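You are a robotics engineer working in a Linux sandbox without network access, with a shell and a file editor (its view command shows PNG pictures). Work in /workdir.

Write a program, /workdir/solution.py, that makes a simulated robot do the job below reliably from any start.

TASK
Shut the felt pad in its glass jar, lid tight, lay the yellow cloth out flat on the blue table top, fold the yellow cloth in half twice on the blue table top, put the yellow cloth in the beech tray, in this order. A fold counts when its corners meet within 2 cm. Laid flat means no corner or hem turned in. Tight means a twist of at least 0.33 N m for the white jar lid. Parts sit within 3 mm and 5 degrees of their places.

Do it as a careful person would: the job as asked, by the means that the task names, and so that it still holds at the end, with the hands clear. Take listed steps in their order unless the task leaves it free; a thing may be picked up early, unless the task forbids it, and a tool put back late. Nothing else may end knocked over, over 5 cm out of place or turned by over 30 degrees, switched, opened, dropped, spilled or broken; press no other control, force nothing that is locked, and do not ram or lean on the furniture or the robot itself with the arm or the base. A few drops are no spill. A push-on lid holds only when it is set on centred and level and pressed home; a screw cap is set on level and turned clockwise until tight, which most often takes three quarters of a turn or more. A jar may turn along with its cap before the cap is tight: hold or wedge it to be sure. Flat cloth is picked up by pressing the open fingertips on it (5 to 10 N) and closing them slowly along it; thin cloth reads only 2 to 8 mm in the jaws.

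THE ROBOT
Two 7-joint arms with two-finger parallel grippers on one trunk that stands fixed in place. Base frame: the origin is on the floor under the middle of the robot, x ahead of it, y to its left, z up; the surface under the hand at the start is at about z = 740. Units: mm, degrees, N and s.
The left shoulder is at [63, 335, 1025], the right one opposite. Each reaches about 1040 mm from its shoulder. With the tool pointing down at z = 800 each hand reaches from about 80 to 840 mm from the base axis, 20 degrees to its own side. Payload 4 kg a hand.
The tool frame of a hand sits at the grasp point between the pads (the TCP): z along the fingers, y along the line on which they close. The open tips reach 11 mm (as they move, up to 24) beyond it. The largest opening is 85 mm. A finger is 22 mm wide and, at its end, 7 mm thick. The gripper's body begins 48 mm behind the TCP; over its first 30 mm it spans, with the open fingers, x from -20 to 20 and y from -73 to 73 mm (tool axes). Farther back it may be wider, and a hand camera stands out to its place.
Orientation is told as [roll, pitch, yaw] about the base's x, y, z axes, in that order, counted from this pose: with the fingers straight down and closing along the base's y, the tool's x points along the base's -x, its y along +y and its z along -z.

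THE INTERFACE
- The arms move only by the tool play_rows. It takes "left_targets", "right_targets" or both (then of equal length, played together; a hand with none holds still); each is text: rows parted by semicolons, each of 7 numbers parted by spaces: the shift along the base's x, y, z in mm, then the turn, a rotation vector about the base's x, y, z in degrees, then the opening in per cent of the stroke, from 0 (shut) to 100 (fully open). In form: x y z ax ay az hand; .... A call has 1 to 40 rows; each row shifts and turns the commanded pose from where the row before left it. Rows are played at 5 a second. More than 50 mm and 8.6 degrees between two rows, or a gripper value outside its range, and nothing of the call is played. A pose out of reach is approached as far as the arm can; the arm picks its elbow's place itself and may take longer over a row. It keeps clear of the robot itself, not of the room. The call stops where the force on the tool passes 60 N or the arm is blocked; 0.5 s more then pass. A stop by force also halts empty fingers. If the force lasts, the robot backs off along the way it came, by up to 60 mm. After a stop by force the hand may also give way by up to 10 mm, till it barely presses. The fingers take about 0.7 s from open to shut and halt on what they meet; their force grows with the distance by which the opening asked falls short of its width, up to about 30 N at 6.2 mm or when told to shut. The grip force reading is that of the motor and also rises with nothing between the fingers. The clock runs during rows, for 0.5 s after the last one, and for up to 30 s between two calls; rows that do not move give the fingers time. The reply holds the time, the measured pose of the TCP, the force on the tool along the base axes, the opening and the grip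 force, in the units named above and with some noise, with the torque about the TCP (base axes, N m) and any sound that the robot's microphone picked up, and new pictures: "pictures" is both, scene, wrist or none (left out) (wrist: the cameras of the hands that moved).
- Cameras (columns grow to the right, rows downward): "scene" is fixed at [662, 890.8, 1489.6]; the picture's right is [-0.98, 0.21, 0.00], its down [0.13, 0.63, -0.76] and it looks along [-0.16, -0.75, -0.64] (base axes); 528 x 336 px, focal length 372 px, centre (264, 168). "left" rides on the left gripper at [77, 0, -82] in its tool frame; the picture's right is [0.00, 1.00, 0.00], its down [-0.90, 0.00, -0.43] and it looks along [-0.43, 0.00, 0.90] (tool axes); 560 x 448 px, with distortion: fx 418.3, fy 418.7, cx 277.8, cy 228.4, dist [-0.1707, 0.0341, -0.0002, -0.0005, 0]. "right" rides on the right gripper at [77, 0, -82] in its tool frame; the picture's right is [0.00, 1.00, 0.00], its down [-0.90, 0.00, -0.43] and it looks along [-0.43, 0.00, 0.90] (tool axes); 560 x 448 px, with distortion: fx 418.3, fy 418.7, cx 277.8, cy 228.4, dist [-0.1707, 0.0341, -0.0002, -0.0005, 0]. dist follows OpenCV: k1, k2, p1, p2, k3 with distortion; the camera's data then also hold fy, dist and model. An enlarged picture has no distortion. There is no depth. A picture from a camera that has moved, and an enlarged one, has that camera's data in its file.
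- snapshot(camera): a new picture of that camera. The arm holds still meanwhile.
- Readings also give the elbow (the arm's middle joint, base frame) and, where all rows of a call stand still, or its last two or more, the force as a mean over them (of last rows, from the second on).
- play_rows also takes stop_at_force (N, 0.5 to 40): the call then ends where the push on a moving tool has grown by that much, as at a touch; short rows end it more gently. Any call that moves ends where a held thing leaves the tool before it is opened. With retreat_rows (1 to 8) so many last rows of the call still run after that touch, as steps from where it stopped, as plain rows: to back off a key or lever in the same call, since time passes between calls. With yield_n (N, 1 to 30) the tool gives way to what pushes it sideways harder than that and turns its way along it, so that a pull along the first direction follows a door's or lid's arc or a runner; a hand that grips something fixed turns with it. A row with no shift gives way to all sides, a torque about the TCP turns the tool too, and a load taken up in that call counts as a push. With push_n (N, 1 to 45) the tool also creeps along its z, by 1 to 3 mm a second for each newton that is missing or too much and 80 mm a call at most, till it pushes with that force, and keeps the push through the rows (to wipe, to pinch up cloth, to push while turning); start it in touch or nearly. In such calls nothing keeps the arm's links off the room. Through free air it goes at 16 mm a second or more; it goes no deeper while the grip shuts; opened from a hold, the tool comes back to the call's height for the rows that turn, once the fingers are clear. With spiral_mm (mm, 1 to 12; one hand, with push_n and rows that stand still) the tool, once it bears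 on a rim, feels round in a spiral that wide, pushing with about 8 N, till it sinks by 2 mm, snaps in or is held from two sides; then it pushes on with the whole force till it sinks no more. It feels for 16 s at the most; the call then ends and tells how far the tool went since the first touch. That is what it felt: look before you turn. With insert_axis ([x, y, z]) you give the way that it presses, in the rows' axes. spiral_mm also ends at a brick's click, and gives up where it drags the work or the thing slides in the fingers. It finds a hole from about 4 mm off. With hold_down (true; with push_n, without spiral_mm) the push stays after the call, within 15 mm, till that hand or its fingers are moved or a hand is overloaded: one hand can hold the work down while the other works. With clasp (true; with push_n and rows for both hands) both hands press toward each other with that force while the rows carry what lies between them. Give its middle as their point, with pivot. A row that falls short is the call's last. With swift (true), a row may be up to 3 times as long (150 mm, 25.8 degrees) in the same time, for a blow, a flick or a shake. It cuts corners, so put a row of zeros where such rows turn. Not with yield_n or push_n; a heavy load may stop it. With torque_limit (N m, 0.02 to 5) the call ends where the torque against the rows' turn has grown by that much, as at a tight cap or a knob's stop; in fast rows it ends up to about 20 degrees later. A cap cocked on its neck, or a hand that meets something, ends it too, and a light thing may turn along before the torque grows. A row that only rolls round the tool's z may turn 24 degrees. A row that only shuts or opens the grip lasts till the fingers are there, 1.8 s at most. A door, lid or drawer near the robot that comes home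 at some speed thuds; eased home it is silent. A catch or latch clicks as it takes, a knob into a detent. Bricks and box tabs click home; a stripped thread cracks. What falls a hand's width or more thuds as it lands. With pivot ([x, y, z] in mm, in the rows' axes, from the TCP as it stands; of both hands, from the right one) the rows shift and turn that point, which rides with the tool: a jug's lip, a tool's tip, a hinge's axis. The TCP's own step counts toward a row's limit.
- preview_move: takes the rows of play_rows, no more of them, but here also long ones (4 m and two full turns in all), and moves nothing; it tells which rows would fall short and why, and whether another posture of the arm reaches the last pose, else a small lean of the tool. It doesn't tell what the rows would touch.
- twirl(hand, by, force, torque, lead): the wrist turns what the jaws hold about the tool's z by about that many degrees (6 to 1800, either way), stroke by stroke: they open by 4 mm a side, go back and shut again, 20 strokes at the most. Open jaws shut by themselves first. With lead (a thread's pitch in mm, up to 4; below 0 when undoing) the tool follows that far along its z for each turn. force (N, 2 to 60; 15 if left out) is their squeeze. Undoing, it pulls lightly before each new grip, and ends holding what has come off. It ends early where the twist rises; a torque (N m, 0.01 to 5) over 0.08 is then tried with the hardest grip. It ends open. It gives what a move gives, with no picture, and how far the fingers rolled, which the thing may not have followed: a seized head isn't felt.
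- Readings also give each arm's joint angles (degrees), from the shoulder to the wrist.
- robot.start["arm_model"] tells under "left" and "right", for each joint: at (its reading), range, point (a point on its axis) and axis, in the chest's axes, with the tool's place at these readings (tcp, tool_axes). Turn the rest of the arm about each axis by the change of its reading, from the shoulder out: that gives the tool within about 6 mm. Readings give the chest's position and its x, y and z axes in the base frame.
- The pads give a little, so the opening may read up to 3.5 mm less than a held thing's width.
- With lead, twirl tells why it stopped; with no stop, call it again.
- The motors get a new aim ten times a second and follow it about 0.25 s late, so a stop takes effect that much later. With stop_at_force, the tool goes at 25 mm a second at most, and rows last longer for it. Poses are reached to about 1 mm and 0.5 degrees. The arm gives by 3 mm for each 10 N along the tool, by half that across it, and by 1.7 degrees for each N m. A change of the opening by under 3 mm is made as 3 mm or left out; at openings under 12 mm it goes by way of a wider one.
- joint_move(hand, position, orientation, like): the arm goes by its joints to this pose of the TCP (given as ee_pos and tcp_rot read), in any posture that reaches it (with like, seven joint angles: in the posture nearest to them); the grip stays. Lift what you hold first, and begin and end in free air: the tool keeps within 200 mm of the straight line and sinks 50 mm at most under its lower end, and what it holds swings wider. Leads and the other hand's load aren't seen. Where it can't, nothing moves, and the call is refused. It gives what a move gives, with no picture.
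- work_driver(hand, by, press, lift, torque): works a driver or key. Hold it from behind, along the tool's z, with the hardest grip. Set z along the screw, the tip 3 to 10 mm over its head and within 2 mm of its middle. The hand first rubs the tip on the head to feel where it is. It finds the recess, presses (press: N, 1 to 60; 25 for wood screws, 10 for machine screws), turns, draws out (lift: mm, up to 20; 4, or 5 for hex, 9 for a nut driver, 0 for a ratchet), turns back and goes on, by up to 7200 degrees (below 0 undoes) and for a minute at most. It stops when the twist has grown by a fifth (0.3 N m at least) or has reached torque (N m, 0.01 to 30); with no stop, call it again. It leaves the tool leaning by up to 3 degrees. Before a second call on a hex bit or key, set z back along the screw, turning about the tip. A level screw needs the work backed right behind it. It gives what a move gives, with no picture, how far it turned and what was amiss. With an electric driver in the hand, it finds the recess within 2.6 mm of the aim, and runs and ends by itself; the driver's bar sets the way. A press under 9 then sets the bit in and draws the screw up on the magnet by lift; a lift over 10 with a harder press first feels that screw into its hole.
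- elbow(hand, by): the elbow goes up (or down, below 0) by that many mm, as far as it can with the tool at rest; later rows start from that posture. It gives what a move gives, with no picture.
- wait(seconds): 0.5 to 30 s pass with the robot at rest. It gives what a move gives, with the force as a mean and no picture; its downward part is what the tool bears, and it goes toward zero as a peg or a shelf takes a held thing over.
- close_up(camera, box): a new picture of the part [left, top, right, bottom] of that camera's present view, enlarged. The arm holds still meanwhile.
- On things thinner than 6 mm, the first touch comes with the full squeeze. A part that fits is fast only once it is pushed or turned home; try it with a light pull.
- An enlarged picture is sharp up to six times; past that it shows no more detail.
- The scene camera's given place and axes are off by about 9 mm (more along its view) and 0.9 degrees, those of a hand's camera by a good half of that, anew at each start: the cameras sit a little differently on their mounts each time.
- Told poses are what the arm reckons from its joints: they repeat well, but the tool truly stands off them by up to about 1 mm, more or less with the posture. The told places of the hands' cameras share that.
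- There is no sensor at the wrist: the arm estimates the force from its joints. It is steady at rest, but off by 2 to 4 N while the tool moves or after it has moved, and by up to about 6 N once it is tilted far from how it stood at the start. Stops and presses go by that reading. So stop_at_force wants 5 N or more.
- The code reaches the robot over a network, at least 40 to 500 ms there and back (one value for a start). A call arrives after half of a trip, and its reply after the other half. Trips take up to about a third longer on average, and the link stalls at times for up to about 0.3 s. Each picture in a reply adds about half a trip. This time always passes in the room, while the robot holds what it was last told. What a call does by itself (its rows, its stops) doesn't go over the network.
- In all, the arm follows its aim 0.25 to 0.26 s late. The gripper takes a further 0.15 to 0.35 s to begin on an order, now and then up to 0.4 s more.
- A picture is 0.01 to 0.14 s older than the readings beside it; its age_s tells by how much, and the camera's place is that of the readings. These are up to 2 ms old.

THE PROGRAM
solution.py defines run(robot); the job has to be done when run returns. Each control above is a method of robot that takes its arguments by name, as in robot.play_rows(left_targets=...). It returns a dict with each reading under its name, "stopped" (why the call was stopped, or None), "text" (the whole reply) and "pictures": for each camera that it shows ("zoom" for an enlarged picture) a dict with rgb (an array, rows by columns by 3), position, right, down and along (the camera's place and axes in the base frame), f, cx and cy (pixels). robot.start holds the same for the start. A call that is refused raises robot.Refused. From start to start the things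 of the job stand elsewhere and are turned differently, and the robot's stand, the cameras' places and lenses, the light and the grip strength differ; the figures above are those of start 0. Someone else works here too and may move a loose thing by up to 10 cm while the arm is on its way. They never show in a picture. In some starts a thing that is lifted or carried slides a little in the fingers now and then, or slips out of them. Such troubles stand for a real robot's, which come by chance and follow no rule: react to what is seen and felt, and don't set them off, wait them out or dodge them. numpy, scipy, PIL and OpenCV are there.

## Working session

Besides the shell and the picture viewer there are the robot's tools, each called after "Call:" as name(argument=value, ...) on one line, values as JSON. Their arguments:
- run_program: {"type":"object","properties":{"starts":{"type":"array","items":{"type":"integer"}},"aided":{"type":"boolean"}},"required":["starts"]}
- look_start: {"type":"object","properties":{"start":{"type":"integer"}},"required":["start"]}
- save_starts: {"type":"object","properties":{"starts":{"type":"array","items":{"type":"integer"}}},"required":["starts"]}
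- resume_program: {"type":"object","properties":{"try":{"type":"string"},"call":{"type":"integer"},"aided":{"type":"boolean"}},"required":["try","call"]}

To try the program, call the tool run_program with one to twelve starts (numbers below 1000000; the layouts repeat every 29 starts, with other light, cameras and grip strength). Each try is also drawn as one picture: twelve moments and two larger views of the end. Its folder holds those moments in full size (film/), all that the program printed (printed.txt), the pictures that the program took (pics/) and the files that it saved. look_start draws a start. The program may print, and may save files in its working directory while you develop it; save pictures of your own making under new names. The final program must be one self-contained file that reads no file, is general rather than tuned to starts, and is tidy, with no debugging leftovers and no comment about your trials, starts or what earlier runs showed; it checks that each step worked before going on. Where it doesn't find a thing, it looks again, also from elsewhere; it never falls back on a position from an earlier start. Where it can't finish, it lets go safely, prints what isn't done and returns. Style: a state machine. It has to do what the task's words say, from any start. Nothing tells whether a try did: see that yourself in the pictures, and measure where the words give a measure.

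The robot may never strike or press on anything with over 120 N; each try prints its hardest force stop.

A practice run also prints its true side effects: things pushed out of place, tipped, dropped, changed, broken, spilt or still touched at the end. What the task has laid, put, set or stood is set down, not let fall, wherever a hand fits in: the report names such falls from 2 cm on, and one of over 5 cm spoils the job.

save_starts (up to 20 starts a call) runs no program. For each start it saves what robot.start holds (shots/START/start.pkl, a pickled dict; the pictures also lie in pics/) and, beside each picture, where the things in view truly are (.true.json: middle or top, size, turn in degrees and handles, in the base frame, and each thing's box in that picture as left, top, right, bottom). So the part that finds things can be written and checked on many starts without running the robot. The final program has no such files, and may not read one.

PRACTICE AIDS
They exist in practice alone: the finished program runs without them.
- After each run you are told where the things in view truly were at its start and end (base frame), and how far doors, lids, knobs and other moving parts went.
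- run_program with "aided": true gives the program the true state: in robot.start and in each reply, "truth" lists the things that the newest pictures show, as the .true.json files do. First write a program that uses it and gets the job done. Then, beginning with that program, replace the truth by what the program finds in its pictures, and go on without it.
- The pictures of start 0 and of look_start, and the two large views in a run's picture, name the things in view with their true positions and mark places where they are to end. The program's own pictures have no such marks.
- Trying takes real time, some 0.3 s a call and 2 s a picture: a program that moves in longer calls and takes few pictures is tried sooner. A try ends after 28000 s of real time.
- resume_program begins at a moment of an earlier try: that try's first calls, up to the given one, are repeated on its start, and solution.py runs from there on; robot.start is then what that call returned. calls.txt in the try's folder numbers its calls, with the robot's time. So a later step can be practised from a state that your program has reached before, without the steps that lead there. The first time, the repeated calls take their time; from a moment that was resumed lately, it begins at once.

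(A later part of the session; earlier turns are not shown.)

```bash
cd /workdir && cat src/c_shape.py src/d_plan.py
```

```text
def find_tray(view, table):
    """The tray by its rim, or None if it does not show whole."""
    xy = table.grid(2.0, 30.0)
    wood = ndimage.binary_fill_holes(view.sample(view.wooden, xy, TRAY_RIM) > 0.5)
    found = blobs(cv2.morphologyEx(wood.astype(np.uint8), cv2.MORPH_OPEN,
                                   cv2.getStructuringElement(cv2.MORPH_ELLIPSE, (31, 31))))
    tray = Patch.around(xy[found[0][:, 1], found[0][:, 0]]) if found else None
    return replace(tray, half=TRAY_HALF) if tray and np.abs(tray.half - TRAY_HALF).max() < 15.0 else None


@dataclass
class Corner:
    """A place on the cloth's outline to take it by: the way along the edge to be held, the way into the cloth,
    and the best angle between the latter and the line on which the fingers close."""
    point: np.ndarray
    along: np.ndarray
    inward: np.ndarray
    angle: float = 0.0
    inset: float = 9.0


@dataclass
class Outline:
    """The cloth's outline, anticlockwise at steps of 2 mm, and whether all of it showed."""
    points: np.ndarray
    whole: bool = True

    @staticmethod
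    def through(points, whole=True):
        points = np.vstack([points, points[:1]])
        lengths = np.concatenate([[0.0], np.cumsum(np.linalg.norm(np.diff(points, axis=0), axis=1))])
        marks = np.arange(0.0, lengths[-1], 2.0)
        return Outline(np.column_stack([np.interp(marks, lengths, points[:, k]) for k in (0, 1)]), whole)

    @staticmethod
    def find(view, table, level=TOP + 2.0):
        xy = table.grid(1.0, 60.0)
        yellow = ndimage.binary_closing(view.yellow, iterations=2)
        yellow &= ndimage.binary_dilation(ndimage.binary_erosion(yellow, iterations=2), iterations=5)
        found = blobs(view.sample(yellow, xy, level) > 0.5, least=2500)
        if not found:
            return None
        rows, columns = found[0][::-1, 1], found[0][::-1, 0]
        hidden = view.sample(ndimage.binary_dilation(view.hidden, iterations=3), xy[rows, columns][None], level)[0] > 0
        on_top = (np.abs(table.local(xy[rows, columns])) < table.half - 8.0).all(1)
        points = ndimage.gaussian_filter1d(xy[rows, columns], 1.2, axis=0, mode="wrap")
        return Outline.through(points, not (hidden & on_top).any())

    @property
    def share(self):
        """The part of the cloth's full area that the outline encloses."""
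        return cv2.contourArea(self.points.astype(np.float32)) / CLOTH.prod()

    @property
    def middle(self):
        moments = cv2.moments(self.points.astype(np.float32))
        return np.array([moments["m10"], moments["m01"]]) / moments["m00"]

    def depth(self, xy):
        """How far inside of the outline a place lies."""
        return cv2.pointPolygonTest(self.points.astype(np.float32), (float(xy[0]), float(xy[1])), True)

    def stretch(self, index, sense, start, end):
        """The points from start to end mm on from the index, forward (sense 1) or back (sense -1)."""
        return self.points[(index + sense * np.arange(int(start / 2), int(end / 2) + 1)) % len(self.points)]

    def way(self, index, sense, start=6.0, end=36.0):
        """The way that the outline takes from the index."""
        run = self.stretch(index, sense, start, end)
        return unit(run[len(run) // 2:].mean(0) - run[:len(run) // 2].mean(0))

    def angle(self, index):
        """The inner angle of the outline at the index."""
        return (bearing(self.way(index, -1)) - bearing(self.way(index, 1))) % 360.0

    def tips(self):
        """The indices of the outline's outer corners."""
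        before, after = self.points - np.roll(self.points, 7, 0), np.roll(self.points, -7, 0) - self.points
        turns = wrap(np.degrees(np.arctan2(after[:, 1], after[:, 0]) - np.arctan2(before[:, 1], before[:, 0])))
        return np.flatnonzero((turns > 26.0) & (turns == ndimage.maximum_filter1d(turns, 17, mode="wrap")))

    def straight(self, index, sense):
        """For how many mm the outline runs on from the index without a bend."""
        run = self.stretch(index, sense, 0.0, 410.0) - self.points[index]
        bows = np.abs(run @ left_of(units(run).T)) * (np.arange(len(run))[:, None] <= np.arange(len(run)))
        bent = bows.max(0) > 4.0 + 0.035 * np.linalg.norm(run, axis=1)
        return 2.0 * (np.argmax(bent) - 1 if bent.any() else len(run) - 1)

    def corner(self, first, second):
        """The corner that points out between two ways at right angles, by the stretches of outline next to it."""
        index = int((self.points @ (first + second)).argmax())
        near = self.stretch(index, 1, -40.0, 40.0)
        return first * np.percentile(near @ first, 88) + second * np.percentile(near @ second, 88)

    def corners(self):
        """The four corners of a roughly square-cornered outline, anticlockwise, starting with a long side."""
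        box = Patch.around(self.points)
        return np.array([self.corner(box.u * i, box.v * j) for i, j in ((-1, -1), (1, -1), (1, 1), (-1, 1))])


def sides_of(corners):
    return np.linalg.norm(np.roll(corners, -1, 0) - corners, axis=1)


def side_corners(corners, k):
    """The two corners of the side from the k-th corner of a rectangle to the next."""
    along = unit(corners[(k + 1) % 4] - corners[k])
    return [Corner(corners[k], along, left_of(along)), Corner(corners[(k + 1) % 4], -along, left_of(along))]


# ---------------------------------------------------------------- planning a lay

PINCH = 50.0  # the opening with which the fingers are set on the cloth
GATHER = 18.0  # how far the hand follows the outer finger in, so that the inner one stands still
HEM = 57.0  # the cloth between its edge and the inner finger
LEANS = [(a, b) for a in range(-72, 73, 12) for b in range(-60, 61, 12) if np.hypot(a, b) < 74]


@dataclass
class Pinch(Pose):
    """Open fingertips on the cloth: the way that they gather it, the place where they end up holding it,
    and that point of the tool."""
    closing: np.ndarray = None
    point: np.ndarray = None
    tip: np.ndarray = None


def pinch_offers(corner, outline, sense, fussy):
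    """Ways to pinch the cloth at a corner, with the camera to one side (sense 1 or -1) of the closing line.
    The hand leans only across that line, so that both fingertips touch."""
    slides = sorted(itertools.product(range(0, 61, 6), range(0, 31, 6)), key=norm)
    offers = []
    for angle in corner.angle + np.array([0.0, 15.0, -15.0, 30.0, -30.0, 45.0, -45.0, 67.0, -67.0, 90.0]):
        c, s = ray(angle)
        closing = c * corner.inward + s * corner.along
        first = corner.point + corner.along * (corner.inset + abs(s) * PINCH / 2) + corner.inward * (7.0 + abs(c) * PINCH / 2)
        spots = (first + a * corner.along + b * corner.inward for a, b in slides)
        spot = next((p for p in spots if min(outline.depth(p + k * closing * PINCH / 2) for k in (-1, 1)) > 2.0), None)
        if spot is None:
            continue
        heading = bearing(closing) + 90.0 * sense
        for tilt in np.arange(-48.0, 49.0, 8.0):
            edge = -11.0 * np.sign(tilt)
            cost = 0.5 * abs(tilt) + fussy * abs(angle - corner.angle) + 0.5 * norm(spot - first)
            pinch = Pinch(at(spot, TOP + 1.0), heading, ray(heading) * tilt, cost, closing, spot + closing * GATHER,
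                          np.array([edge, 0.0, tip_length(0.0)]))
            offers.append(pinch.carrying([edge, 0.0, tip_length(PINCH)]))
    return offers


def pinches(table, corners, outline, fussy):
    """All the sets of pinches, by hand, with which one or two corners can be taken."""
    offers = [{sense: pinch_offers(corner, outline, sense, fussy) for sense in (1, -1)} for corner in corners]
    found = (table.choose({side: offer[sense] for side, offer, sense in zip(sides, offers, senses)}, PINCH)
             for sides in itertools.permutations(SIDES, len(corners))
             for senses in itertools.product((1, -1), repeat=len(corners)))
    return [holds for holds in found if holds]


def cost_of(poses):
    return sum(pose.cost for pose in poses.values())


@dataclass
class Lane:
    """Where cloth is laid: the hands start above `start` and go along `way`; its trailing edge ends at `edge`."""
    start: np.ndarray
    edge: np.ndarray
    way: np.ndarray
    over_edge: bool
    cost: float


@dataclass
class Lay:
    """What is to be done with the cloth: it is `length` long from the held edge and `width` wide, and is to lie on
    the `floor` within `area`, flat or folded back; the hands may first pull it taut, `span` apart at the most."""
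    area: Patch
    length: float
    width: float
    fold: bool = False
    span: float = 0.0
    floor: float = TOP
    fussy: float = 1.0

    @property
    def tail(self):
        return self.length - HEM

    def lanes(self, table):
        area = self.area
        for angle in np.arange(0.0, 360.0, 22.5):
            way = turned(area.u, angle)
            over_edge = bool(self.floor == TOP and way @ table.v > 0.99)
            for drag in (0.0,) if over_edge else (90.0, 50.0, 20.0):
                length = (0.6 if self.fold else 1.0) * self.length + drag
                slack = area.half - (np.abs(ray(angle)) * length + np.abs(ray(angle + 90.0)) * self.width) / 2
                if slack.min() < 0.0:
                    continue
                for u, v in itertools.product(*(np.linspace(-s, s, 1 + 2 * int(np.ceil(s / 70))) for s in slack)):
                    edge = area.point(u, v) - way * (length / 2 - drag)
                    back = table.local(edge)[1] + table.half[1] + 22.0 if over_edge else drag
                    cost = (0.0 if over_edge else 50.0 - 0.3 * drag) + 8.0 * (np.abs([u, v]) >= slack).sum()
                    yield Lane(edge - way * back, edge, way, over_edge, cost + 0.01 * np.hypot(u, v))


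@dataclass
class Carry:
    """Cloth in one or both hands. The line between them is to be turned by `turn`, and made `spread` times as long."""
    table: Table
    holds: dict
    turn: float
    spread: float = 1.0

    @property
    def middle(self):
        return np.mean([hold.point for hold in self.holds.values()], axis=0)

    @property
    def span(self):
        return 2.0 * norm(next(iter(self.holds.values())).point - self.middle)

    def points(self, middle, part=1.0):
        return {side: middle + turned(hold.point - self.middle, self.turn * part) * self.spread
                for side, hold in self.holds.items()}

    def poses(self, points, z, part=1.0, touching=False):
        """Poses that hold the cloth at these points; when touching, the fingertips' lowest corner is at z."""
        offers = {}
        for side, hold in self.holds.items():
            heading = hold.heading + self.turn * part
            first = hold.lean @ ray(hold.heading)
            offers[side] = []
            for a, b in LEANS:
                cost = 0.5 * abs(a) + 0.2 * abs(a - first) + (1.5 if touching else 0.7) * abs(b)
                pose = Pose(at(points[side], z), heading, turned(np.array([a, b], float), heading), cost)
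                rise = 11.0 * abs(pose.axes[2, 0]) + hold.tip[0] * pose.axes[2, 0] + 8.0 * abs(pose.axes[2, 1])
                offers[side].append(pose.carrying(hold.tip - pose.axes[2] * rise * touching))
        return self.table.choose(offers, PINCH * touching)

    def route(self, marks):
        """Poses for each of the marks, or None if one is out of reach or a wrist would have to unwind on the way."""
        found = []
        for mark in marks:
            poses = self.poses(*mark)
            if not poses or found and any(abs(spin(side, poses[side]) - spin(side, found[-1][side])) > 150.0
                                          for side in poses):
                return None
            found.append(poses)
        return found

    def lift(self, hub, lay):
        """Up from the top and round, till the cloth hangs free over the hub."""
        height = lay.tail + 70.0
        parts = np.linspace(0.0, 1.0, 2 + int(abs(self.turn) / 30.0 + 1.0))
        return self.route((self.points(self.middle + (hub - self.middle) * part, part),
                           lay.floor + 60.0 + (height - 60.0) * min(1.0, 1.6 * part), part) for part in parts)

    def run(self, lane, lay):
        """From hanging free, down along the lane: to the floor, or for a fold out and back to the fold's top."""
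        marks = [(lane.start, lay.tail + 70.0), (lane.start, 200.0 if lane.over_edge else lay.tail + 12.0)]
        marks.append((lane.start + lane.way * 170.0, 40.0) if lane.over_edge else (lane.start + lane.way * 60.0, lay.tail - 18.0))
        if lay.fold:
            out = (lay.tail, 24.0) if lane.over_edge else (lay.tail - 55.0, 90.0)
            marks += [(lane.edge + lane.way * s, z) for s, z in (out, (0.6 * lay.tail, 125.0), (0.37 * lay.tail, 125.0))]
        else:
            marks.append((lane.edge + lane.way * (lay.tail - 8.0), 38.0))
        return self.route([(self.points(xy), lay.floor + z) for xy, z in marks] + [self.landing(lane, lay)])

    def landing(self, lane, lay):
        return self.points(lane.edge + lane.way * (HEM if lay.fold else lay.tail)), lay.floor + 5.0, 1.0, True


def spin(side, pose):
    return wrap(pose.heading - azimuth(side, pose.p))


def strain(side, xy):
    """Roughly how many degrees the hand has to lean to get there."""
    return max(0.0, norm(xy - SHOULDER[side][:2]) - 660.0) / 5.0


@dataclass
class Plan:
    lay: Lay
    carry: Carry
    lane: Lane
    hub: np.ndarray
    lift: list
    run: list
    cost: float


def plan_lay(table, zone, outline, corners, lay, after=None):
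    """The cheapest way to take the cloth by the corners and lay it, or None. `after` tells what a lane costs later on.
    The held hem comes out flat only if it lands the same side up as it lay, which is what sets the turn."""
    spots = zone.grid(30.0, -110.0).reshape(-1, 2)
    lanes, queue, lifts, count = list(lay.lanes(table)), [], {}, itertools.count()
    for holds in pinches(table, corners, outline, lay.fussy):
        points = [hold.point for hold in holds.values()]
        body = corners[0].inward if len(points) == 1 else left_of(unit(points[1] - points[0]))
        body = body * np.sign(body @ (outline.middle - points[0]))
        hub = min(spots, key=lambda xy: max(norm(xy - SHOULDER[side][:2]) for side in holds) + 0.3 * norm(xy - zone.centre))
        for lane in lanes:
            carry = Carry(table, holds, wrap(bearing(lane.way if lay.fold else -lane.way) - bearing(body)))
            wide = replace(carry, spread=max(1.0, lay.span / max(carry.span, 1.0)))
            strains = [strain(side, xy) for middle in (lane.start, lane.edge + lane.way * (lay.tail - 60.0 * lay.fold))
                       for side, xy in wide.points(middle).items()]
            if max(strains) < 75.0 and (len(points) == 1 or abs(carry.turn) < 140.0):
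                cost = cost_of(holds) + lane.cost + 0.5 * sum(strains) + abs(carry.turn) / 9.0
                queue.append((cost, next(count), Plan(lay, carry, lane, hub, None, None, cost), wide))
    heapq.heapify(queue)
    for _ in range(400):
        if not queue or sum(bool(item[2].run) for item in queue) > 14:
            break
        cost, _, plan, wide = heapq.heappop(queue)
        if plan.run:
            return plan
        key = (id(plan.carry.holds), round(plan.carry.turn))
        if key not in lifts:
            lifts[key] = wide.poses(wide.points(plan.hub), lay.floor + lay.tail + 70.0) and plan.carry.lift(plan.hub, lay)
        plan.lift = lifts[key]
        plan.run = plan.lift and wide.run(plan.lane, lay)
        if plan.run and all(abs(spin(side, pose) - spin(side, plan.lift[-1][side])) < 150.0 for side, pose in plan.run[0].items()):
            plan.cost += 0.5 * cost_of(plan.run[-1]) + (after(plan.lane) if after else 0.0)
            heapq.heappush(queue, (plan.cost, next(count), plan, wide))
    return min((plan for _, _, plan, _ in queue if plan.run), key=lambda plan: plan.cost, default=None)


def plan_fold(table, zone, outline, sides, look_ahead):
    """The cheapest fold that takes one of these sides of the cloth over to the opposite one, with that side's
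    corners; or None."""
    corners, plans = outline.corners(), []
    lengths = sides_of(corners)
    for k in sides:
        length, width = (lengths[k - 1] + lengths[(k + 1) % 4]) / 2, lengths[k]
        costs = {}

        def next_pinch(lane):
            key = tuple(np.round(np.concatenate([lane.edge / 30.0, lane.way * 10.0])))
            if key not in costs:
                strip = Patch(lane.edge + lane.way * length / 4, left_of(lane.way), np.array([width / 2, length / 4])).corners
                costs[key] = min([cost_of(holds) for end in (1, 3) for holds in
                                  pinches(table, side_corners(strip, end), Outline(strip), 3.0)], default=500.0)
            return costs[key]

        lay = Lay(zone, length, width, fold=True, fussy=3.0)
        ends = side_corners(corners, k)
        plans.append((plan_lay(table, zone, outline, ends, lay, next_pinch if look_ahead else None), ends))
    return min((found for found in plans if found[0]), key=lambda found: found[0].cost, default=None)
```

```bash
cd /workdir && cat src/b_view.py src/e_cell.py
```

```text
# ---------------------------------------------------------------- pictures

class View:
    """A picture with its camera. `mount` corrects the told camera: a shift (mm) and a turn (degrees) in its axes."""

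    def __init__(self, picture, mount=np.zeros(6), cast=(0.0, 0.0)):
        self.picture, self.cast = picture, np.array(cast, np.float32)
        told = np.array([picture["right"], picture["down"], picture["along"]], float).T
        self.position = np.asarray(picture["position"], float) + told @ mount[:3]
        self.axes = told @ cv2.Rodrigues(np.radians(mount[3:]))[0]
        self.lens = np.array([[picture["f"], 0.0, picture["cx"]], [0.0, picture.get("fy", picture["f"]), picture["cy"]],
                              [0.0, 0.0, 1.0]])
        self.distortion = np.array(picture.get("dist", np.zeros(5)), float)

    def pixels(self, points):
        """Where these points show in the picture."""
        local = (np.asarray(points, float) - self.position) @ self.axes
        plane = np.clip(local[..., :2] / np.maximum(local[..., 2:], 1e-3), -1.5, 1.5)
        x, y, r2 = plane[..., 0], plane[..., 1], (plane ** 2).sum(-1)
        k1, k2, p1, p2, k3 = self.distortion
        scale = 1.0 + r2 * (k1 + r2 * (k2 + r2 * k3))
        bent = np.stack([x * scale + 2 * p1 * x * y + p2 * (r2 + 2 * x * x),
                         y * scale + p1 * (r2 + 2 * y * y) + 2 * p2 * x * y], -1)
        return np.where(r2[..., None] < 1.5, bent * np.diag(self.lens)[:2] + self.lens[:2, 2] - 0.5, -1e3)

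    def ground(self, pixels, z):
        """Where the rays through these pixels meet the level z."""
        plane = cv2.undistortPoints(np.asarray(pixels, float).reshape(-1, 1, 2) + 0.5, self.lens, self.distortion)[:, 0]
        rays = np.column_stack([plane, np.ones(len(plane))]) @ self.axes.T
        return (self.position + rays * (z - self.position[2]) / np.minimum(rays[:, 2:], -1e-3))[:, :2]

    def sample(self, image, xy, z):
        """The image's values at a grid of places on the level z; zero where the picture ends."""
        places = np.concatenate([xy, np.full(xy.shape[:-1] + (1,), z)], -1)
        return cv2.remap(image.astype(np.float32), self.pixels(places).astype(np.float32), None, cv2.INTER_LINEAR)

    @cached_property
    def logs(self):
        return np.log(cv2.GaussianBlur(self.picture["rgb"].astype(np.float32), (0, 0), 0.7) + 4.0)

    @cached_property
    def tints(self):
        """How red (against green) and how yellow (green against blue) each pixel is; grey has neither."""
        return -np.diff(self.logs, axis=2) - self.cast

    @cached_property
    def light(self):
        """Brightness on a log scale, counted from that of the blue top."""
        light = self.logs.mean(2)
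        return light - np.median(light[self.blue] if self.blue.any() else light)

    @cached_property
    def blue(self):
        return (self.tints.sum(2) < -0.42) & (self.picture["rgb"][..., 2] > 35)

    @cached_property
    def yellow(self):
        red, yellow = self.tints.transpose(2, 0, 1)
        return (yellow > 0.22) & (red < 0.42 * yellow) & (red > -0.05) & (self.light > -1.3)

    @cached_property
    def wooden(self):
        red, yellow = self.tints.transpose(2, 0, 1)
        return (yellow > 0.18) & (red >= 0.42 * yellow) & (self.light > -1.0)

    @cached_property
    def orange(self):
        return self.wooden & (self.tints.sum(2) > 0.68)

    @cached_property
    def white(self):
        return (np.abs(self.tints).max(2) < 0.14) & (self.light > 0.1)

    @cached_property
    def hidden(self):
        """Where the black fingers or the picture's border hide the top."""
        grey = (np.abs(self.tints).max(2) < 0.2) & (self.light < 0.3)
        grey = ndimage.binary_opening(grey, iterations=2)
        labels = ndimage.label(grey)[0]
        hidden = np.isin(labels, labels[-3][labels[-3] > 0])
        hidden[[0, -1]] = hidden[:, [0, -1]] = True
        return hidden

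    def colour_cast(self):
        """The camera's cast, told by the blue top; None if too little of it shows."""
        if self.blue.sum() < 6000:
            return None
        return self.cast + np.median(self.tints[self.blue], axis=0) - BLUE_TINTS


def blobs(mask, least=20):
    """The outlines of a mask's patches in pixels, the largest first."""
    outlines = cv2.findContours(mask.astype(np.uint8), cv2.RETR_EXTERNAL, cv2.CHAIN_APPROX_NONE)[0]
    return [outline[:, 0] for outline in sorted(outlines, key=cv2.contourArea, reverse=True)
            if cv2.contourArea(outline) >= least]


@dataclass(frozen=True)
class Disc:
    """A round thing: the level at which it is looked for and its radius there, its outer radius and its height,
    the TCP's level for gripping it, and the opening asked for then."""
    name: str
    level: float
    mark: float
    radius: float
    height: float
    grip: float
    squeeze: float


JAR = Disc("jar", TOP + 60.0, 25.3, 29.0, 60.0, TOP + 48.0, 0.0)
PAD = Disc("pad", TOP + 14.0, 17.0, 17.0, 24.0, TOP + 37.0, 27.0)
LID = Disc("lid", TOP + 13.5, 29.0, 29.3, 14.0, TOP + 23.0, 0.0)
SHUT_JAR = Disc("shut jar", TOP + 63.0, 29.0, 29.3, 66.0, TOP + 48.0, 0.0)
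SHOWN = {JAR: 0.36, PAD: 0.3, LID: 0.5, SHUT_JAR: 0.5}  # the least score of a thing that is there


def find_disc(view, disc, table, near=None, within=130.0, least=1.0):
    """The middle of the jar's dark rim, the white lid or the orange pad, and how well it shows (0 to 1).
    The part `least` of it has to be in the picture."""
    step, area = (1.0, table) if near is None else (0.5, Patch(near, table.u, np.full(2, within)))
    xy = area.grid(step, 45.0)
    r = np.hypot(*np.meshgrid(*[np.arange(-44.0, 44.1, step)] * 2)).astype(np.float32)
    if disc is JAR:
        size = int(9 / step) | 1
        lines = cv2.morphologyEx(view.sample(view.light, xy, disc.level), cv2.MORPH_BLACKHAT, np.ones((size, size)))
        image, inner = np.clip(lines / 0.35, 0.0, 1.0), np.exp(-((r - disc.mark) / 1.2) ** 2)
        outer = ((np.abs(r - disc.mark) > 4.0) & (np.abs(r - disc.mark) < 9.0)).astype(np.float32)
    else:
        image = view.sample(view.orange if disc is PAD else view.white, xy, disc.level)
        inner, outer = (r < disc.mark).astype(np.float32), ((r > disc.mark) & (r < disc.mark + 12.0)).astype(np.float32)
    shown = view.sample(np.ones(view.light.shape), xy, disc.level)
    means = [cv2.filter2D(image, -1, part) / np.maximum(cv2.filter2D(shown, -1, part), least * part.sum())
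             for part in (inner, outer)]
    score = means[0] - means[1]
    score[(np.abs(table.local(xy)) > table.half - 8.0).any(-1) | (np.abs(area.local(xy)) > area.half).any(-1)] = 0.0
    best = np.unravel_index(score.argmax(), score.shape)
    weights = np.clip(score - 0.9 * score[best], 0.0, None) * (np.linalg.norm(xy - xy[best], axis=-1) < 12.0) + 1e-12
    return (xy * weights[..., None]).sum((0, 1)) / weights.sum(), float(score[best])


# ---------------------------------------------------------------- looking about

def view_offers(side, target, distance, spin=0.0, aim=(17.0, 0.0), slant=0.0):
    """Poses from which the hand's camera sees the target, as nearly `slant` from straight above as may be."""
    way = azimuth(side, target)
    for angle in np.arange(-16.0, 57.0, 8.0):
        down, out = ray(angle)
        lean = ray(way) * angle + turned(np.array(aim), way + spin)
        if norm(lean) < 66.0:
            yield Pose(target - distance * at(ray(way) * out, -down), way + spin, lean, abs(angle - slant)).carrying(CAMERA)


class Cell:
    """The arms and cameras, and what is known of the top and the things on it."""

    def __init__(self, robot):
        self.arms = Arms(robot)
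        self.mounts = {camera: np.zeros(6) for camera in SIDES + ("scene",)}
        self.casts = {camera: np.zeros(2) for camera in self.mounts}
        self.top = self.tray = self.outline = None
        self.places = {}

    def table(self, without=(), cloth=False):
        """The top with the things that the hands have to keep off."""
        things = [[*xy, TOP + disc.height, disc.radius] for disc, xy in self.places.items() if disc not in without]
        if self.tray:
            rim = Outline.through(replace(self.tray, half=self.tray.half - 4.0).corners).points[::8]
            things += [[*xy, TRAY_RIM, 7.0] for xy in rim]
        if cloth and self.outline:
            spots = np.vstack([self.outline.points[::7], Patch.around(self.outline.points).grid(25.0).reshape(-1, 2)])
            depths = [self.outline.depth(xy) for xy in spots]
            things += [[*xy, TOP + min(25.0 + 1.2 * depth, 85.0), min(depth, 17.0) + 1.0]
                       for xy, depth in zip(spots, depths) if depth > -1.0]
        return replace(self.top, things=np.reshape(things, (-1, 4)))

    def nearer(self, xy):
        return min(SIDES, key=lambda side: norm(xy - SHOULDER[side][:2]))

    def view(self, camera):
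        """The camera's picture from the newest reply, or else a new one."""
        picture = (self.arms.reply.get("pictures") or {}).get(camera)
        if picture is None:
            picture = self.arms.call("snapshot", camera=camera)["pictures"][camera]
        cast = View(picture, cast=self.casts[camera]).colour_cast()
        if cast is not None:
            self.casts[camera] = cast
        return View(picture, self.mounts[camera], self.casts[camera])

    def travel(self, goals, gap=STROKE, pictures="none"):
        """Takes empty hands to their goals by way of free air; a hand without a goal is sent to rest."""
        away = [side for side in SIDES if side not in goals and norm(self.arms.pose(side).p - self.top.rest(side).p) > 20.0]
        ways = {side: [Step(self.top.clear(self.arms.pose(side))), Step(self.top.clear(goal), gap), Step(goal), Step(rows=2)]
                for side, goal in goals.items()}
        if away:
            self.arms.go({side: [Step(self.top.clear(self.arms.pose(side))), Step(self.top.rest(side), STROKE)] for side in away},
                         tolerance=15.0)
        if ways:
            self.arms.go(ways, pictures=pictures)

    def look(self, side, target, distance, **how):
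        """The view of a hand's camera on the target from this far."""
        pose = self.table().first(side, view_offers(side, target, distance, **how))
        if pose is None or pose.p[2] < TOP + 110.0:
            raise Trouble("a place can't be looked at")
        self.travel({side: pose}, pictures="wrist")
        return self.view(side)

    def find_top(self):
        """A first idea of the blue top, from the fixed camera."""
        view = self.view("scene")
        found = blobs(ndimage.binary_opening(view.blue), least=3000)
        if not found:
            raise Trouble("the blue top does not show")
        self.top = Table.around(view.ground(found[0], TOP))

    def survey(self, shift=0.0):
        """Looks over the whole top, and measures it and the tray. Returns the views."""
        views = []
        for part in (0.5, 0.0, -0.55):
            xy = self.top.point(part * self.top.half[0] + shift, 0.0)
            views.append(self.look(self.nearer(xy), at(xy, TOP), 620.0, slant=8.0 + abs(shift) / 8.0))
        edges = [view.ground(blob, TOP) for view in views for blob in blobs(ndimage.binary_opening(view.blue, iterations=2), 1500)]
        self.top = Table.around(np.vstack([edge for edge in edges if self.top.margin(edge.mean(0)) > 0.0]))
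        self.tray = next(filter(None, (find_tray(view, self.top) for view in views)), self.tray)
        outlines = list(filter(None, (Outline.find(view, self.top) for view in views)))
        self.outline = max(outlines, key=lambda outline: (outline.whole, outline.share), default=None)
        return views

    def search(self, discs):
        """Looks for these things all over the top, from other places each time, till all have shown."""
        for shift in (0.0, -110.0, 110.0):
            views = self.survey(shift)
            found = {disc: max((find_disc(view, disc, self.top) for view in views), key=lambda hit: hit[1]) for disc in discs}
            self.places = {disc: xy for disc, (xy, score) in found.items() if score > SHOWN[disc]}
            if len(self.places) == len(discs) and self.tray:
                return True
        return False

    def spot(self, disc, view, within=130.0, least=1.0):
        """Looks for the thing near its last place; notes and returns how far it has gone, or raises Trouble."""
        xy, score = find_disc(view, disc, self.top, self.places[disc], within, least)
        if score < SHOWN[disc]:
            raise Trouble(f"the {disc.name} does not show where it was")
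        gone, self.places[disc] = norm(xy - self.places[disc]), xy
        return gone

    def calibrate(self, side, known):
        """Finds how the hand's camera truly sits, from views of the jar's rim; `known`: the jar's place is known well."""
        sights = []
        for distance, spin_by, aim in ((520.0, 0.0, (12.0, 20.0)), (520.0, 0.0, (12.0, -20.0)), (230.0, -60.0, (8.0, -12.0)),
                                       (230.0, 0.0, (34.0, 0.0)), (230.0, 60.0, (8.0, 12.0))):
            for further in (0.0, 70.0, 140.0, 210.0):
                pose = self.table().first(side, view_offers(side, at(self.places[JAR], JAR.level), distance + further, spin_by, aim))
                if pose and pose.p[2] > TOP + 125.0:
                    self.travel({side: pose}, pictures="wrist")
                    view = self.view(side)
                    xy, score = find_disc(view, JAR, self.top, self.places[JAR], 40.0)
                    if score > SHOWN[JAR]:
                        sights.append((view.picture, view.pixels(at(xy, JAR.level)), 0.5 + (distance + further) / 700.0))
                    break

        def misfit(x):
            misses = [(View(picture, x[:6]).ground(pixel, JAR.level)[0] - self.places[JAR] - x[6:]) / spread
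                      for picture, pixel, spread in sights]
            return np.concatenate(misses + [x[:3] / 4.0, x[3:6] / 0.4, x[6:] / (1.0 if known else 30.0)])

        fit = least_squares(misfit, np.zeros(8))
        if len(sights) < 3 or np.abs(fit.fun[:-8]).max() > 3.5:
            raise Trouble(f"the views of the jar from the {side} hand do not agree")
        self.mounts[side], self.places[JAR] = fit.x[:6], self.places[JAR] + fit.x[6:]

    def look_at_cloth(self, near):
        """The cloth's whole outline, seen from above; it is looked for round `near` first."""
        side, best = self.nearer(near), None
        for hand, distance, spin_by in ((side, 620.0, 0.0), (side, 680.0, 0.0), (side, 680.0, 40.0), (OTHER[side], 680.0, 0.0)):
            outline = Outline.find(self.look(hand, at(near, TOP), distance, spin=spin_by, aim=(20.0, 0.0), slant=8.0), self.top)
            if outline:
                best, near = outline, Patch.around(outline.points).centre
                if outline.whole:
                    break
        if best is None:
            self.survey()
            best = self.outline
        if best is None:
            raise Trouble("the cloth does not show")
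        self.outline = best
        return best

    def let_go(self):
        """Sets down whatever the hands may hold, opens them and takes them up."""
        arms = self.arms
        shut = [side for side in SIDES if arms.asked[side] < arms.gap(side) - 1.0]
        if shut and self.top:
            inward = max(60.0 - self.top.half[1] - self.top.local(arms.pose(side).p)[1] for side in shut)
            if inward > 45.0:
                arms.play({side: [Step(arms.pose(side).shifted(at(self.top.v * (inward + 60.0), 0.0)), speed=100.0)] for side in shut})
            for side in shut:
                pose = arms.pose(side)
                arms.play({side: [Step(pose.raised(min(0.0, TOP + 27.0 - pose.p[2])), speed=100.0)]}, stop_at_force=7.0)
        arms.play({side: [Step(gap=min(STROKE, max(arms.gap(side) + 22.0, PINCH)), rows=5, ramp=True)] for side in SIDES})
        low = [side for side in SIDES if arms.pose(side).p[2] < TRAVEL]
        if low:
            arms.play({side: [Step(arms.pose(side).shifted(-45.0 * arms.pose(side).axes[:, 2] + 10.0 * UP), speed=100.0),
                              Step(arms.pose(side).shifted(-45.0 * arms.pose(side).axes[:, 2] + 110.0 * UP))] for side in low})
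```

```bash
cd /workdir && cat src/f_jar.py; cat tools/b.sh tools/show.py tools/sum.py tools/l.sh; ls runs | tail -30; ls runs/021_start6 runs/021_start6/film | head -60
```

```text
# ---------------------------------------------------------------- the jar

ON_RIM = TOP + 76.0  # the TCP's level when the lid that it holds sits level on the jar
ON_LID = TOP + 73.0  # and for gripping the lid once it is screwed down


class JarWork:
    """One hand, the worker, moves the round things; the other holds the jar while its lid is tightened."""

    def __init__(self, cell):
        self.cell, self.arms = cell, cell.arms
        self.hand = cell.nearer(np.mean(list(cell.places.values()), axis=0))

    def grips(self, disc, xy, tilts, z=None):
        """The best pose for the worker on a round thing at xy, leaning only about the line on which the fingers close."""
        way = azimuth(self.hand, xy)
        offers = [Pose(at(xy, (z or disc.grip) + 11.0 * abs(ray(tilt)[1]) * (disc is LID)), way + spin_by,
                       ray(way + spin_by) * tilt, 3.0 * abs(tilt) + abs(spin_by) / 30.0)
                  for spin_by in range(-135, 136, 15) for tilt in tilts]
        return self.cell.table((disc,), cloth=True).first(self.hand, offers, opening(disc))

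    def take(self, disc, tilts=(0.0,)):
        """Grips the thing, after a last look from just above it."""
        cell, side = self.cell, self.hand
        for _ in range(4):
            pose = self.grips(disc, cell.places[disc], tilts)
            if pose is None:
                raise Trouble(f"the {disc.name} can't be gripped where it is")
            cell.travel({side: pose.raised(95.0)}, pictures="wrist")
            if cell.spot(disc, cell.view(side)) > 8.0:
                continue
            pose = replace(pose, p=at(cell.places[disc], pose.p[2]))
            self.arms.go({side: [Step(pose.raised(TOP + disc.height + 28.0 - pose.p[2]), opening(disc), rows=3), Step(rows=2)]},
                         pictures="wrist")
            if cell.spot(disc, cell.view(side)) < 7.0:
                break
        else:
            raise Trouble(f"the {disc.name} does not keep still")
        if self.arms.play({side: [Step(pose, speed=100.0)]}, stop_at_force=8.0) or self.arms.pose(side).p[2] > pose.p[2] + 2.5:
            raise Trouble(f"the fingers met something on the way to the {disc.name}")
        self.arms.play({side: [Step(gap=disc.squeeze, rows=5, ramp=True), Step(rows=2)]})
        self.check_hold(disc)

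    def check_hold(self, disc):
        if not disc.squeeze + 1.0 < self.arms.gap(self.hand) < 2.0 * disc.radius + 4.0 or (
                self.arms.gap(self.hand) < 1.5 * disc.radius):
            raise Trouble(f"the {disc.name} is not in the fingers")

    def heights(self, disc, points):
        """How far the thing has to be lifted at each of the points to clear the others."""
        things = self.cell.table((disc,), cloth=True).things
        near = cdist(points, things[:, :2]) < things[:, 3] + disc.radius + 22.0
        return np.where(near, things[:, 2] - TOP + 14.0, 8.0).max(1, initial=8.0)

    def carry(self, disc, goal, pictures="none"):
        """Takes the held thing to the goal, no higher than it has to be."""
        side, start = self.hand, self.arms.pose(self.hand)
        parts = np.linspace(0.0, 1.0, 2 + int(norm(goal.p[:2] - start.p[:2]) / 22.0))
        points = start.p[:2] + parts[:, None] * (goal.p[:2] - start.p[:2])
        lifts = ndimage.maximum_filter1d(self.heights(disc, points), 3)
        steps = []
        for part, xy, lift in zip(parts, points, lifts):
            heading = azimuth(side, xy) + spin(side, start) + part * (spin(side, goal) - spin(side, start))
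            steps.append(Step(Pose(at(xy, start.p[2] + lift), heading, turned(start.lean, heading - start.heading)), speed=150.0))
        self.arms.go({side: steps + [Step(goal, speed=150.0), Step(rows=2)]}, pictures=pictures)
        self.check_hold(disc)

    def set_down(self, disc, xy):
        """Carries the held thing to xy and stands it on the top."""
        side, held = self.hand, self.arms.pose(self.hand)
        goal = self.grips(disc, xy, (held.lean @ ray(held.heading),))
        if goal is None:
            raise Trouble(f"the {disc.name} can't be set down")
        self.carry(disc, goal.raised(8.0))
        self.arms.play({side: [Step(goal.raised(-1.5), speed=60.0)]}, stop_at_force=6.0)
        self.cell.places[disc] = xy
        self.release(disc)

    def release(self, disc):
        self.arms.play({self.hand: [Step(gap=opening(disc), rows=5, ramp=True), Step(rows=1),
                                    Step(self.arms.pose(self.hand).raised(95.0), speed=150.0)]})

    def spots(self, disc, wish):
        """Free places on the top for the thing, in the order of the wish, and of the way there being low and short."""
        cell, here = self.cell, self.cell.places[disc]
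        things = cell.table((disc,), cloth=True).things
        spots = cell.top.grid(20.0, -disc.radius - 10.0).reshape(-1, 2)
        room = (cdist(spots, things[:, :2]) - things[:, 3]).min(1, initial=500.0) - disc.radius
        spots = spots[(room > 28.0) & np.array([cell.tray.margin(xy) < 0.0 for xy in spots])]
        climbs = [self.heights(disc, np.linspace(here, xy, 12)[2:]).max() for xy in spots]
        return spots[np.argsort([wish(xy) + 0.3 * norm(xy - here) + 4.0 * climb for xy, climb in zip(spots, climbs)])]

    def move(self, disc, fits, wish=lambda xy: 0.0):
        """Moves the thing to the best free place that fits. Tells whether there was one."""
        pose = self.grips(disc, self.cell.places[disc], TILTS)
        if pose is None:
            return False
        tilt = pose.lean @ ray(pose.heading)
        xy = next((xy for xy in self.spots(disc, wish) if fits(xy) and self.grips(disc, xy, (tilt,))), None)
        if xy is None:
            return False
        self.take(disc, (tilt,))
        self.set_down(disc, xy)
        return True

    def fetch(self, disc):
        """Brings the thing to where it can be gripped from straight above, if it isn't there. Tells whether it is now."""
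        def upright(xy):
            return self.grips(disc, xy, (0.0,)) is not None

        return upright(self.cell.places[disc]) or self.move(disc, upright, lambda xy: 8.0 * strain(self.hand, xy))

    def holding(self, xy):
        """Poses for tightening a jar at xy: the worker's on the lid, and the other hand's round the glass; or None."""
        holder, way = OTHER[self.hand], azimuth(OTHER[self.hand], xy)
        if strain(self.hand, xy) > 6.0 or strain(holder, xy) > 66.0 or self.cell.top.local(xy)[1] > self.cell.top.half[1] - 135.0:
            return None
        table = self.cell.table(tuple(self.cell.places), cloth=True)
        for off in (0.0, 12.0, -12.0, 24.0, -24.0, 36.0, -36.0, 48.0, -48.0):
            heading = way + off
            hold = Pose(at(xy - 6.0 * ray(heading), TOP + 32.0), heading, ray(heading) * 71.0)
            turns = [Pose(at(xy, ON_LID), heading + k) for k in (-24.0, 0.0, 24.0)]
            way_in = [hold, hold.shifted(-35.0 * hold.axes[:, 2]), backed_off(hold), backed_off(hold).raised(110.0)]
            (holds, low), (_, high) = table.possible(holder, way_in, STROKE), table.possible(self.hand, turns, STROKE)
            if len(holds) == len(way_in) and len(high) == len(turns) and arm_gaps(low, high, tips=False).min() > 0.0:
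                return turns[1], hold
        return None

    def stand_jar(self, jar):
        """Sees to it that the jar stands where both hands can work on it. Tells whether it does."""
        return bool(self.holding(self.cell.places[jar])) or self.move(jar, self.holding)

    def bring_over_jar(self, disc, z, spin_by):
        """Carries the held thing to just short of the jar, looks where that stands, and returns the pose over it."""
        cell, side = self.cell, self.hand
        way = azimuth(side, cell.places[JAR])
        offers = [Pose(at(cell.places[JAR] - 85.0 * ray(way + turn), disc.grip + 16.0), way + turn, cost=abs(turn - spin_by))
                  for turn in range(-135, 136, 15)]
        table = cell.table((disc,), cloth=True)
        peek = next(filter(None, (table.first(side, [pose.raised(lift) for pose in offers
                                                     if self.heights(disc, pose.p[None, :2])[0] <= lift + 16.0], 2.0 * disc.radius)
                                  for lift in (0.0, 60.0, 90.0))), None)
        if peek is None:
            raise Trouble("there is no room beside the jar")
        self.carry(disc, peek, pictures="wrist")
        xy, score = find_disc(cell.view(side), JAR, cell.top, cell.places[JAR], 22.0, least=0.4)
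        if score < SHOWN[JAR]:
            self.give_up(disc, "the jar is not where it was")
        cell.places[JAR] = xy
        over = replace(peek, p=at(cell.places[JAR], z))
        self.arms.go({side: [Step(peek.raised(max(0.0, disc.grip + 72.0 - peek.p[2])), speed=150.0),
                             Step(over.raised(max(disc.grip + 72.0, peek.p[2]) - z), speed=150.0), Step(rows=2)]}, pictures="wrist")
        return over

    def give_up(self, disc, why):
        """Stands the held thing on the top again, well away from the jar."""
        side, jar = self.hand, self.cell.places[JAR]
        self.cell.places[disc] = self.arms.pose(side).p[:2]
        spots = self.spots(disc, lambda xy: 8.0 * strain(side, xy) + 2.0 * max(0.0, 165.0 - norm(xy - jar)))
        self.set_down(disc, next(xy for xy in spots if self.grips(disc, xy, (0.0,))))
        raise Trouble(why)

    def pad_is_in(self):
        places = self.cell.places
        return norm(places[PAD] - places[JAR]) < 16.0

    def put_pad_in(self):
        """The fingers are too wide for the jar's mouth, so they let go of the pad at the rim."""
        cell, side = self.cell, self.hand
        self.take(PAD)
        over = self.bring_over_jar(PAD, TOP + 83.0, 0.0)
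        if find_disc(cell.view(side), JAR, cell.top, cell.places[JAR], 4.0)[1] < 0.4 * SHOWN[JAR]:
            self.give_up(PAD, "the jar is not under the pad")
        self.arms.play({side: [Step(over, speed=100.0)]}, stop_at_force=6.0)
        self.arms.play({side: [Step(gap=46.0, rows=4, ramp=True), Step(rows=2), Step(self.arms.pose(side).raised(60.0))]})
        cell.places[PAD] = cell.places[JAR]
        view = cell.look(side, at(cell.places[JAR], JAR.level), 240.0)
        cell.spot(JAR, view)
        cell.spot(PAD, view)

    def screw_lid_on(self):
        """Sets the lid on level and turns it clockwise till the jar turns along."""
        cell, arms, side = self.cell, self.arms, self.hand
        self.take(LID)
        over = self.bring_over_jar(LID, ON_RIM, 90.0)
        touched = arms.play({side: [Step(over.raised(-5.0), speed=60.0)]}, stop_at_force=6.0)
        if arms.pose(side).p[2] > ON_RIM + 2.0:
            arms.play({side: [Step(rows=3)]}, push_n=8.0, spiral_mm=4.0)
        if not touched or arms.pose(side).p[2] > ON_RIM + 2.5:
            arms.go({side: [Step(over.raised(25.0), speed=100.0)]})
            self.give_up(LID, "the lid did not sit level on the jar")
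        cell.places = {SHUT_JAR: cell.places[JAR]}
        way, left_to_turn = azimuth(side, over.p), 430.0
        while left_to_turn > 20.0:
            pose = arms.pose(side)
            turn = min(left_to_turn, spin(side, pose) + 140.0)
            stopped = arms.play({side: [Step(replace(pose, heading=pose.heading - turn))]}, push_n=10.0, torque_limit=0.45)
            left_to_turn = 0.0 if stopped else left_to_turn - turn
            if left_to_turn > 20.0:
                again = Pose(at(arms.pose(side).p, ON_LID + 1.0), way + min(140.0, left_to_turn - 130.0))
                arms.play({side: [Step(gap=74.0, rows=4, ramp=True), Step(rows=1)]})
                arms.go({side: [Step(again), Step(gap=0.0, rows=4, ramp=True), Step(rows=2)]})
        self.release(LID)

    def tighten(self, twist):
        """Turns the lid stroke by stroke, with the jar held, till it resists. Tells whether it does."""
        cell, arms, side, holder = self.cell, self.arms, self.hand, OTHER[self.hand]
        on_lid, hold = self.holding(cell.places[SHUT_JAR])
        cell.travel({side: on_lid.raised(130.0).shifted(at(-40.0 * ray(on_lid.heading), 0.0))})
        arms.swing(holder, backed_off(hold).raised(110.0))
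        arms.go({holder: [Step(backed_off(hold), STROKE, speed=150.0)]})
        before = cell.places[SHUT_JAR]
        try:
            if cell.spot(SHUT_JAR, cell.view(side)) > 12.0:
                raise Trouble("the jar has been moved")
            on_lid, hold = (pose.shifted(at(cell.places[SHUT_JAR] - before, 0.0)) for pose in (on_lid, hold))
            if arms.play({holder: [Step(hold, speed=100.0)]}, stop_at_force=9.0):
                raise Trouble("the holding hand met something")
            arms.play({holder: [Step(gap=0.0, rows=6, ramp=True), Step(rows=2)]})
            if not 52.0 < arms.gap(holder) < 62.0:
                raise Trouble("the jar is not in the holding hand")
            return self.strokes(on_lid, twist)
        finally:
            arms.play({side: [Step(gap=STROKE, rows=4, ramp=True), Step(on_lid.raised(130.0), speed=150.0)]})
            arms.play({holder: [Step(gap=STROKE, rows=5, ramp=True), Step(rows=1), Step(backed_off(hold), speed=100.0),
                                Step(backed_off(hold).raised(110.0))]})
            arms.swing(holder, cell.top.rest(holder))

    def strokes(self, on_lid, twist):
        """The lid is tight when two strokes in a row meet this twist at once."""
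        arms, side = self.arms, self.hand
        first, last = (replace(on_lid, heading=on_lid.heading + turn) for turn in (22.0, -22.0))
        arms.go({side: [Step(first.raised(130.0), 74.0), Step(first.raised(25.0))]})
        if arms.play({side: [Step(first, speed=100.0)]}, stop_at_force=8.0):
            raise Trouble("the fingers met something on the way to the lid")
        firm = 0
        for _ in range(14):
            arms.play({side: [Step(gap=0.0, rows=4, ramp=True), Step(rows=3)]})
            self.check_hold(LID)
            stopped = arms.play({side: [Step(last, rows=14)]}, torque_limit=twist) or ""
            firm = firm + 1 if "torque" in stopped and abs(wrap(arms.pose(side).heading - first.heading)) < 14.0 else 0
            if firm == 2:
                return True
            arms.go({side: [Step(gap=74.0, rows=4, ramp=True), Step(rows=1), Step(first)]})
        return False

    def park(self):
        """Stands the shut jar at the left end of the top, out of the cloth's way."""
        top = self.cell.top

        def at_end(xy):
            return top.local(xy)[0] < 55.0 - top.half[0]

        if at_end(self.cell.places[SHUT_JAR]):
            return True
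        for tilt in TILTS[::2]:
            xy = next((xy for xy in self.spots(SHUT_JAR, lambda xy: -0.5 * abs(top.local(xy)[1]))
                       if at_end(xy) and self.grips(SHUT_JAR, xy, (tilt,))), None)
            if xy is not None and self.grips(SHUT_JAR, self.cell.places[SHUT_JAR], (tilt,)):
                self.take(SHUT_JAR, (tilt,))
                self.set_down(SHUT_JAR, xy)
                return True
        return False


TILTS = (0.0, 5.0, 10.0, 15.0, 20.0, 25.0, 30.0, 35.0, 40.0)


def opening(disc):
    return min(2.0 * disc.radius + 20.0, STROKE)


def backed_off(pose):
    return pose.shifted(-70.0 * pose.axes[:, 2])
#!/bin/bash
# build: b.sh [extra files...]
cd /workdir/src; cat [a-h]_*.py "$@" > ../solution.py; cd ..; python -m py_compile solution.py && python -m pyflakes solution.py 2>/dev/null | grep -v "imported but\|redefinition" | head; wc -l solution.py; date
# show.py run[:from[:to]] ... : top views of the looks with the plans
exec(open('/workdir/tools/v0.py').read())
def tile(r,plan,name,W=int(os.environ.get('W',300))):
    T=Table(*r['top']); v=View(r['view']['picture'],r['view']['mount'],r['view']['cast'])
    sc=560/W; O=Outline(r['points']); c=T.point(T.local(O.middle)[0],0); H=int(520/sc)
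    uu,vv=np.meshgrid((np.arange(W)-W/2)*sc,(H/2-np.arange(H))*sc); xy=c+uu[...,None]*T.u+vv[...,None]*T.v
    im=np.clip(v.sample(v.picture['rgb'],xy,TOP+2)*1.35,0,255).astype(np.uint8)[:,:,::-1].copy()
    px=lambda p:(int((p[:2]-c)@T.u/sc+W/2),int(H/2-(p[:2]-c)@T.v/sc))
    t=r['truth'].get('yellow cloth')
    if t:
        for p in np.array(t['own_corners']): cv2.circle(im,px(p),5,(0,0,255) if p[2]<748 else (255,0,255),1)
    if plan:
        for s,(p,cl) in plan['holds'].items():
            cv2.line(im,px(p-cl*(GATHER+25)),px(p+cl*(25-GATHER)),(255,255,255),1); cv2.putText(im,s[0],px(p),0,0.45,(0,255,0),1)
        cv2.arrowedLine(im,px(plan['edge']),px(plan['edge']+plan['way']*50),(255,255,0),1)
    cv2.putText(im,f"{name} n{r['n']} {O.share:.2f}"+(' S' if plan and plan['span'] else '')+(' F' if plan and plan['fold'] else ''),(2,12),0,0.42,(255,255,255),1)
    return im
if __name__=='__main__':
    tiles=[]
    for a in sys.argv[1:]:
        run,*rng=a.split(':'); R=pickle.load(open(f'/workdir/runs/{run}/rec.pkl','rb'))
        L=[(r,R[i+1] if i+1<len(R) and R[i+1]['kind']=='plan' else None) for i,r in enumerate(R) if r['kind']=='look']
        L=L[int(rng[0]) if rng and rng[0] else 0:int(rng[1]) if len(rng)>1 else None]
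        tiles+=[tile(r,p,run.split('start')[1]) for r,p in L]
    grid(tiles,int(os.environ.get('C',5)))
import sys,glob,re,pickle,numpy as np
from scipy.spatial.distance import pdist
# compact story of the cloth part of each run
for d in sorted(sum([glob.glob(f'/workdir/runs/{a}*' if 'start' not in a else f'/workdir/runs/{a}') for a in sys.argv[1:]],[]),key=lambda d:int(d.split('start')[1])):
    out=[]; state=''
    for l in open(d+'/log.txt'):
        if l.startswith('STATE'):
            s=l.split()[1]
            if s!=state and s not in('begin','calibrate','stand_jar'): out.append(f"<{s[:6]} {float(l.split()[3][2:]):.0f}>")
            state=s
        elif 'LOOK' in l:
            m=re.search(r'share ([\d.]+).*flat (\w+).*miss (\S+)',l); t=re.search(r'q (\[\[.*\]\])',l)
            o=f"{float(m[1]):.2f}"+('F' if m[2]=='True' else '')
            if t and state!='flatten':
                q=np.array(eval(t[1]),float); D=np.sort(pdist(q[:,:2]))
                o+=f"(est {m[3]} true {D[0]:.0f},{D[1]:.0f})" if state=='second_fold' else f"(est {m[3]} true max {D[-1]:.0f})"
            out.append(o)
        elif 'PLAN' in l:
            m=re.search(r'fold (\w+) span (\d+)->([\d.]+) cost (\d+) turn (\S+) way (\S+)',l)
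            out.append(f"[{'FOLD ' if m[1]=='True' else ''}{m[2]}{'S' if float(m[3]) else ''} t{m[5]} w{m[6]}]")
        elif l.startswith('PRINT'): out.append('!'+l[6:].strip()[:60]+'!')
        elif 'left the tool' in l and out[-1]!='LOST': out.append('LOST')
        elif l.startswith('Traceback'): out.append('EXC')
    print(d.split('/')[-1][:3],d.split('start')[1],' '.join(out))
#!/bin/bash
# l.sh run from-pattern nlines [width]
grep -m1 -A${3:-40} -- "$2" runs/$1/log.txt | sed "s/{'pictures': 'wrist'}/P/; s/'stop_at_force'/saf/; s/'torque_limit'/tq/; s/'push_n'/push/; s/the force on the tool changed.*/FORCE/; s/; the commanded pose.*//; s/  */ /g; s/\[ /[/g" | cut -c1-${4:-200}
015_start65
015_start7
015_start94
016_start239
017_start239
018_start0
018_start14
018_start7
019_start0
019_start10
019_start11
019_start14
019_start2
019_start7
020_start0
020_start10
020_start11
020_start14
021_start1
021_start12
021_start15
021_start2
021_start22
021_start25
021_start3
021_start4
021_start5
021_start6
021_start8
021_start9
runs/021_start6:
calls.txt
film
film.png
log.txt
pics
printed.txt
rec.pkl
solution.py

runs/021_start6/film:
00_0s.png
01_21s.png
02_55s.png
03_83s.png
04_109s.png
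05_150s.png
06_212s.png
07_266s.png
08_334s.png
09_424s.png
10_559s.png
11_671s.png
```

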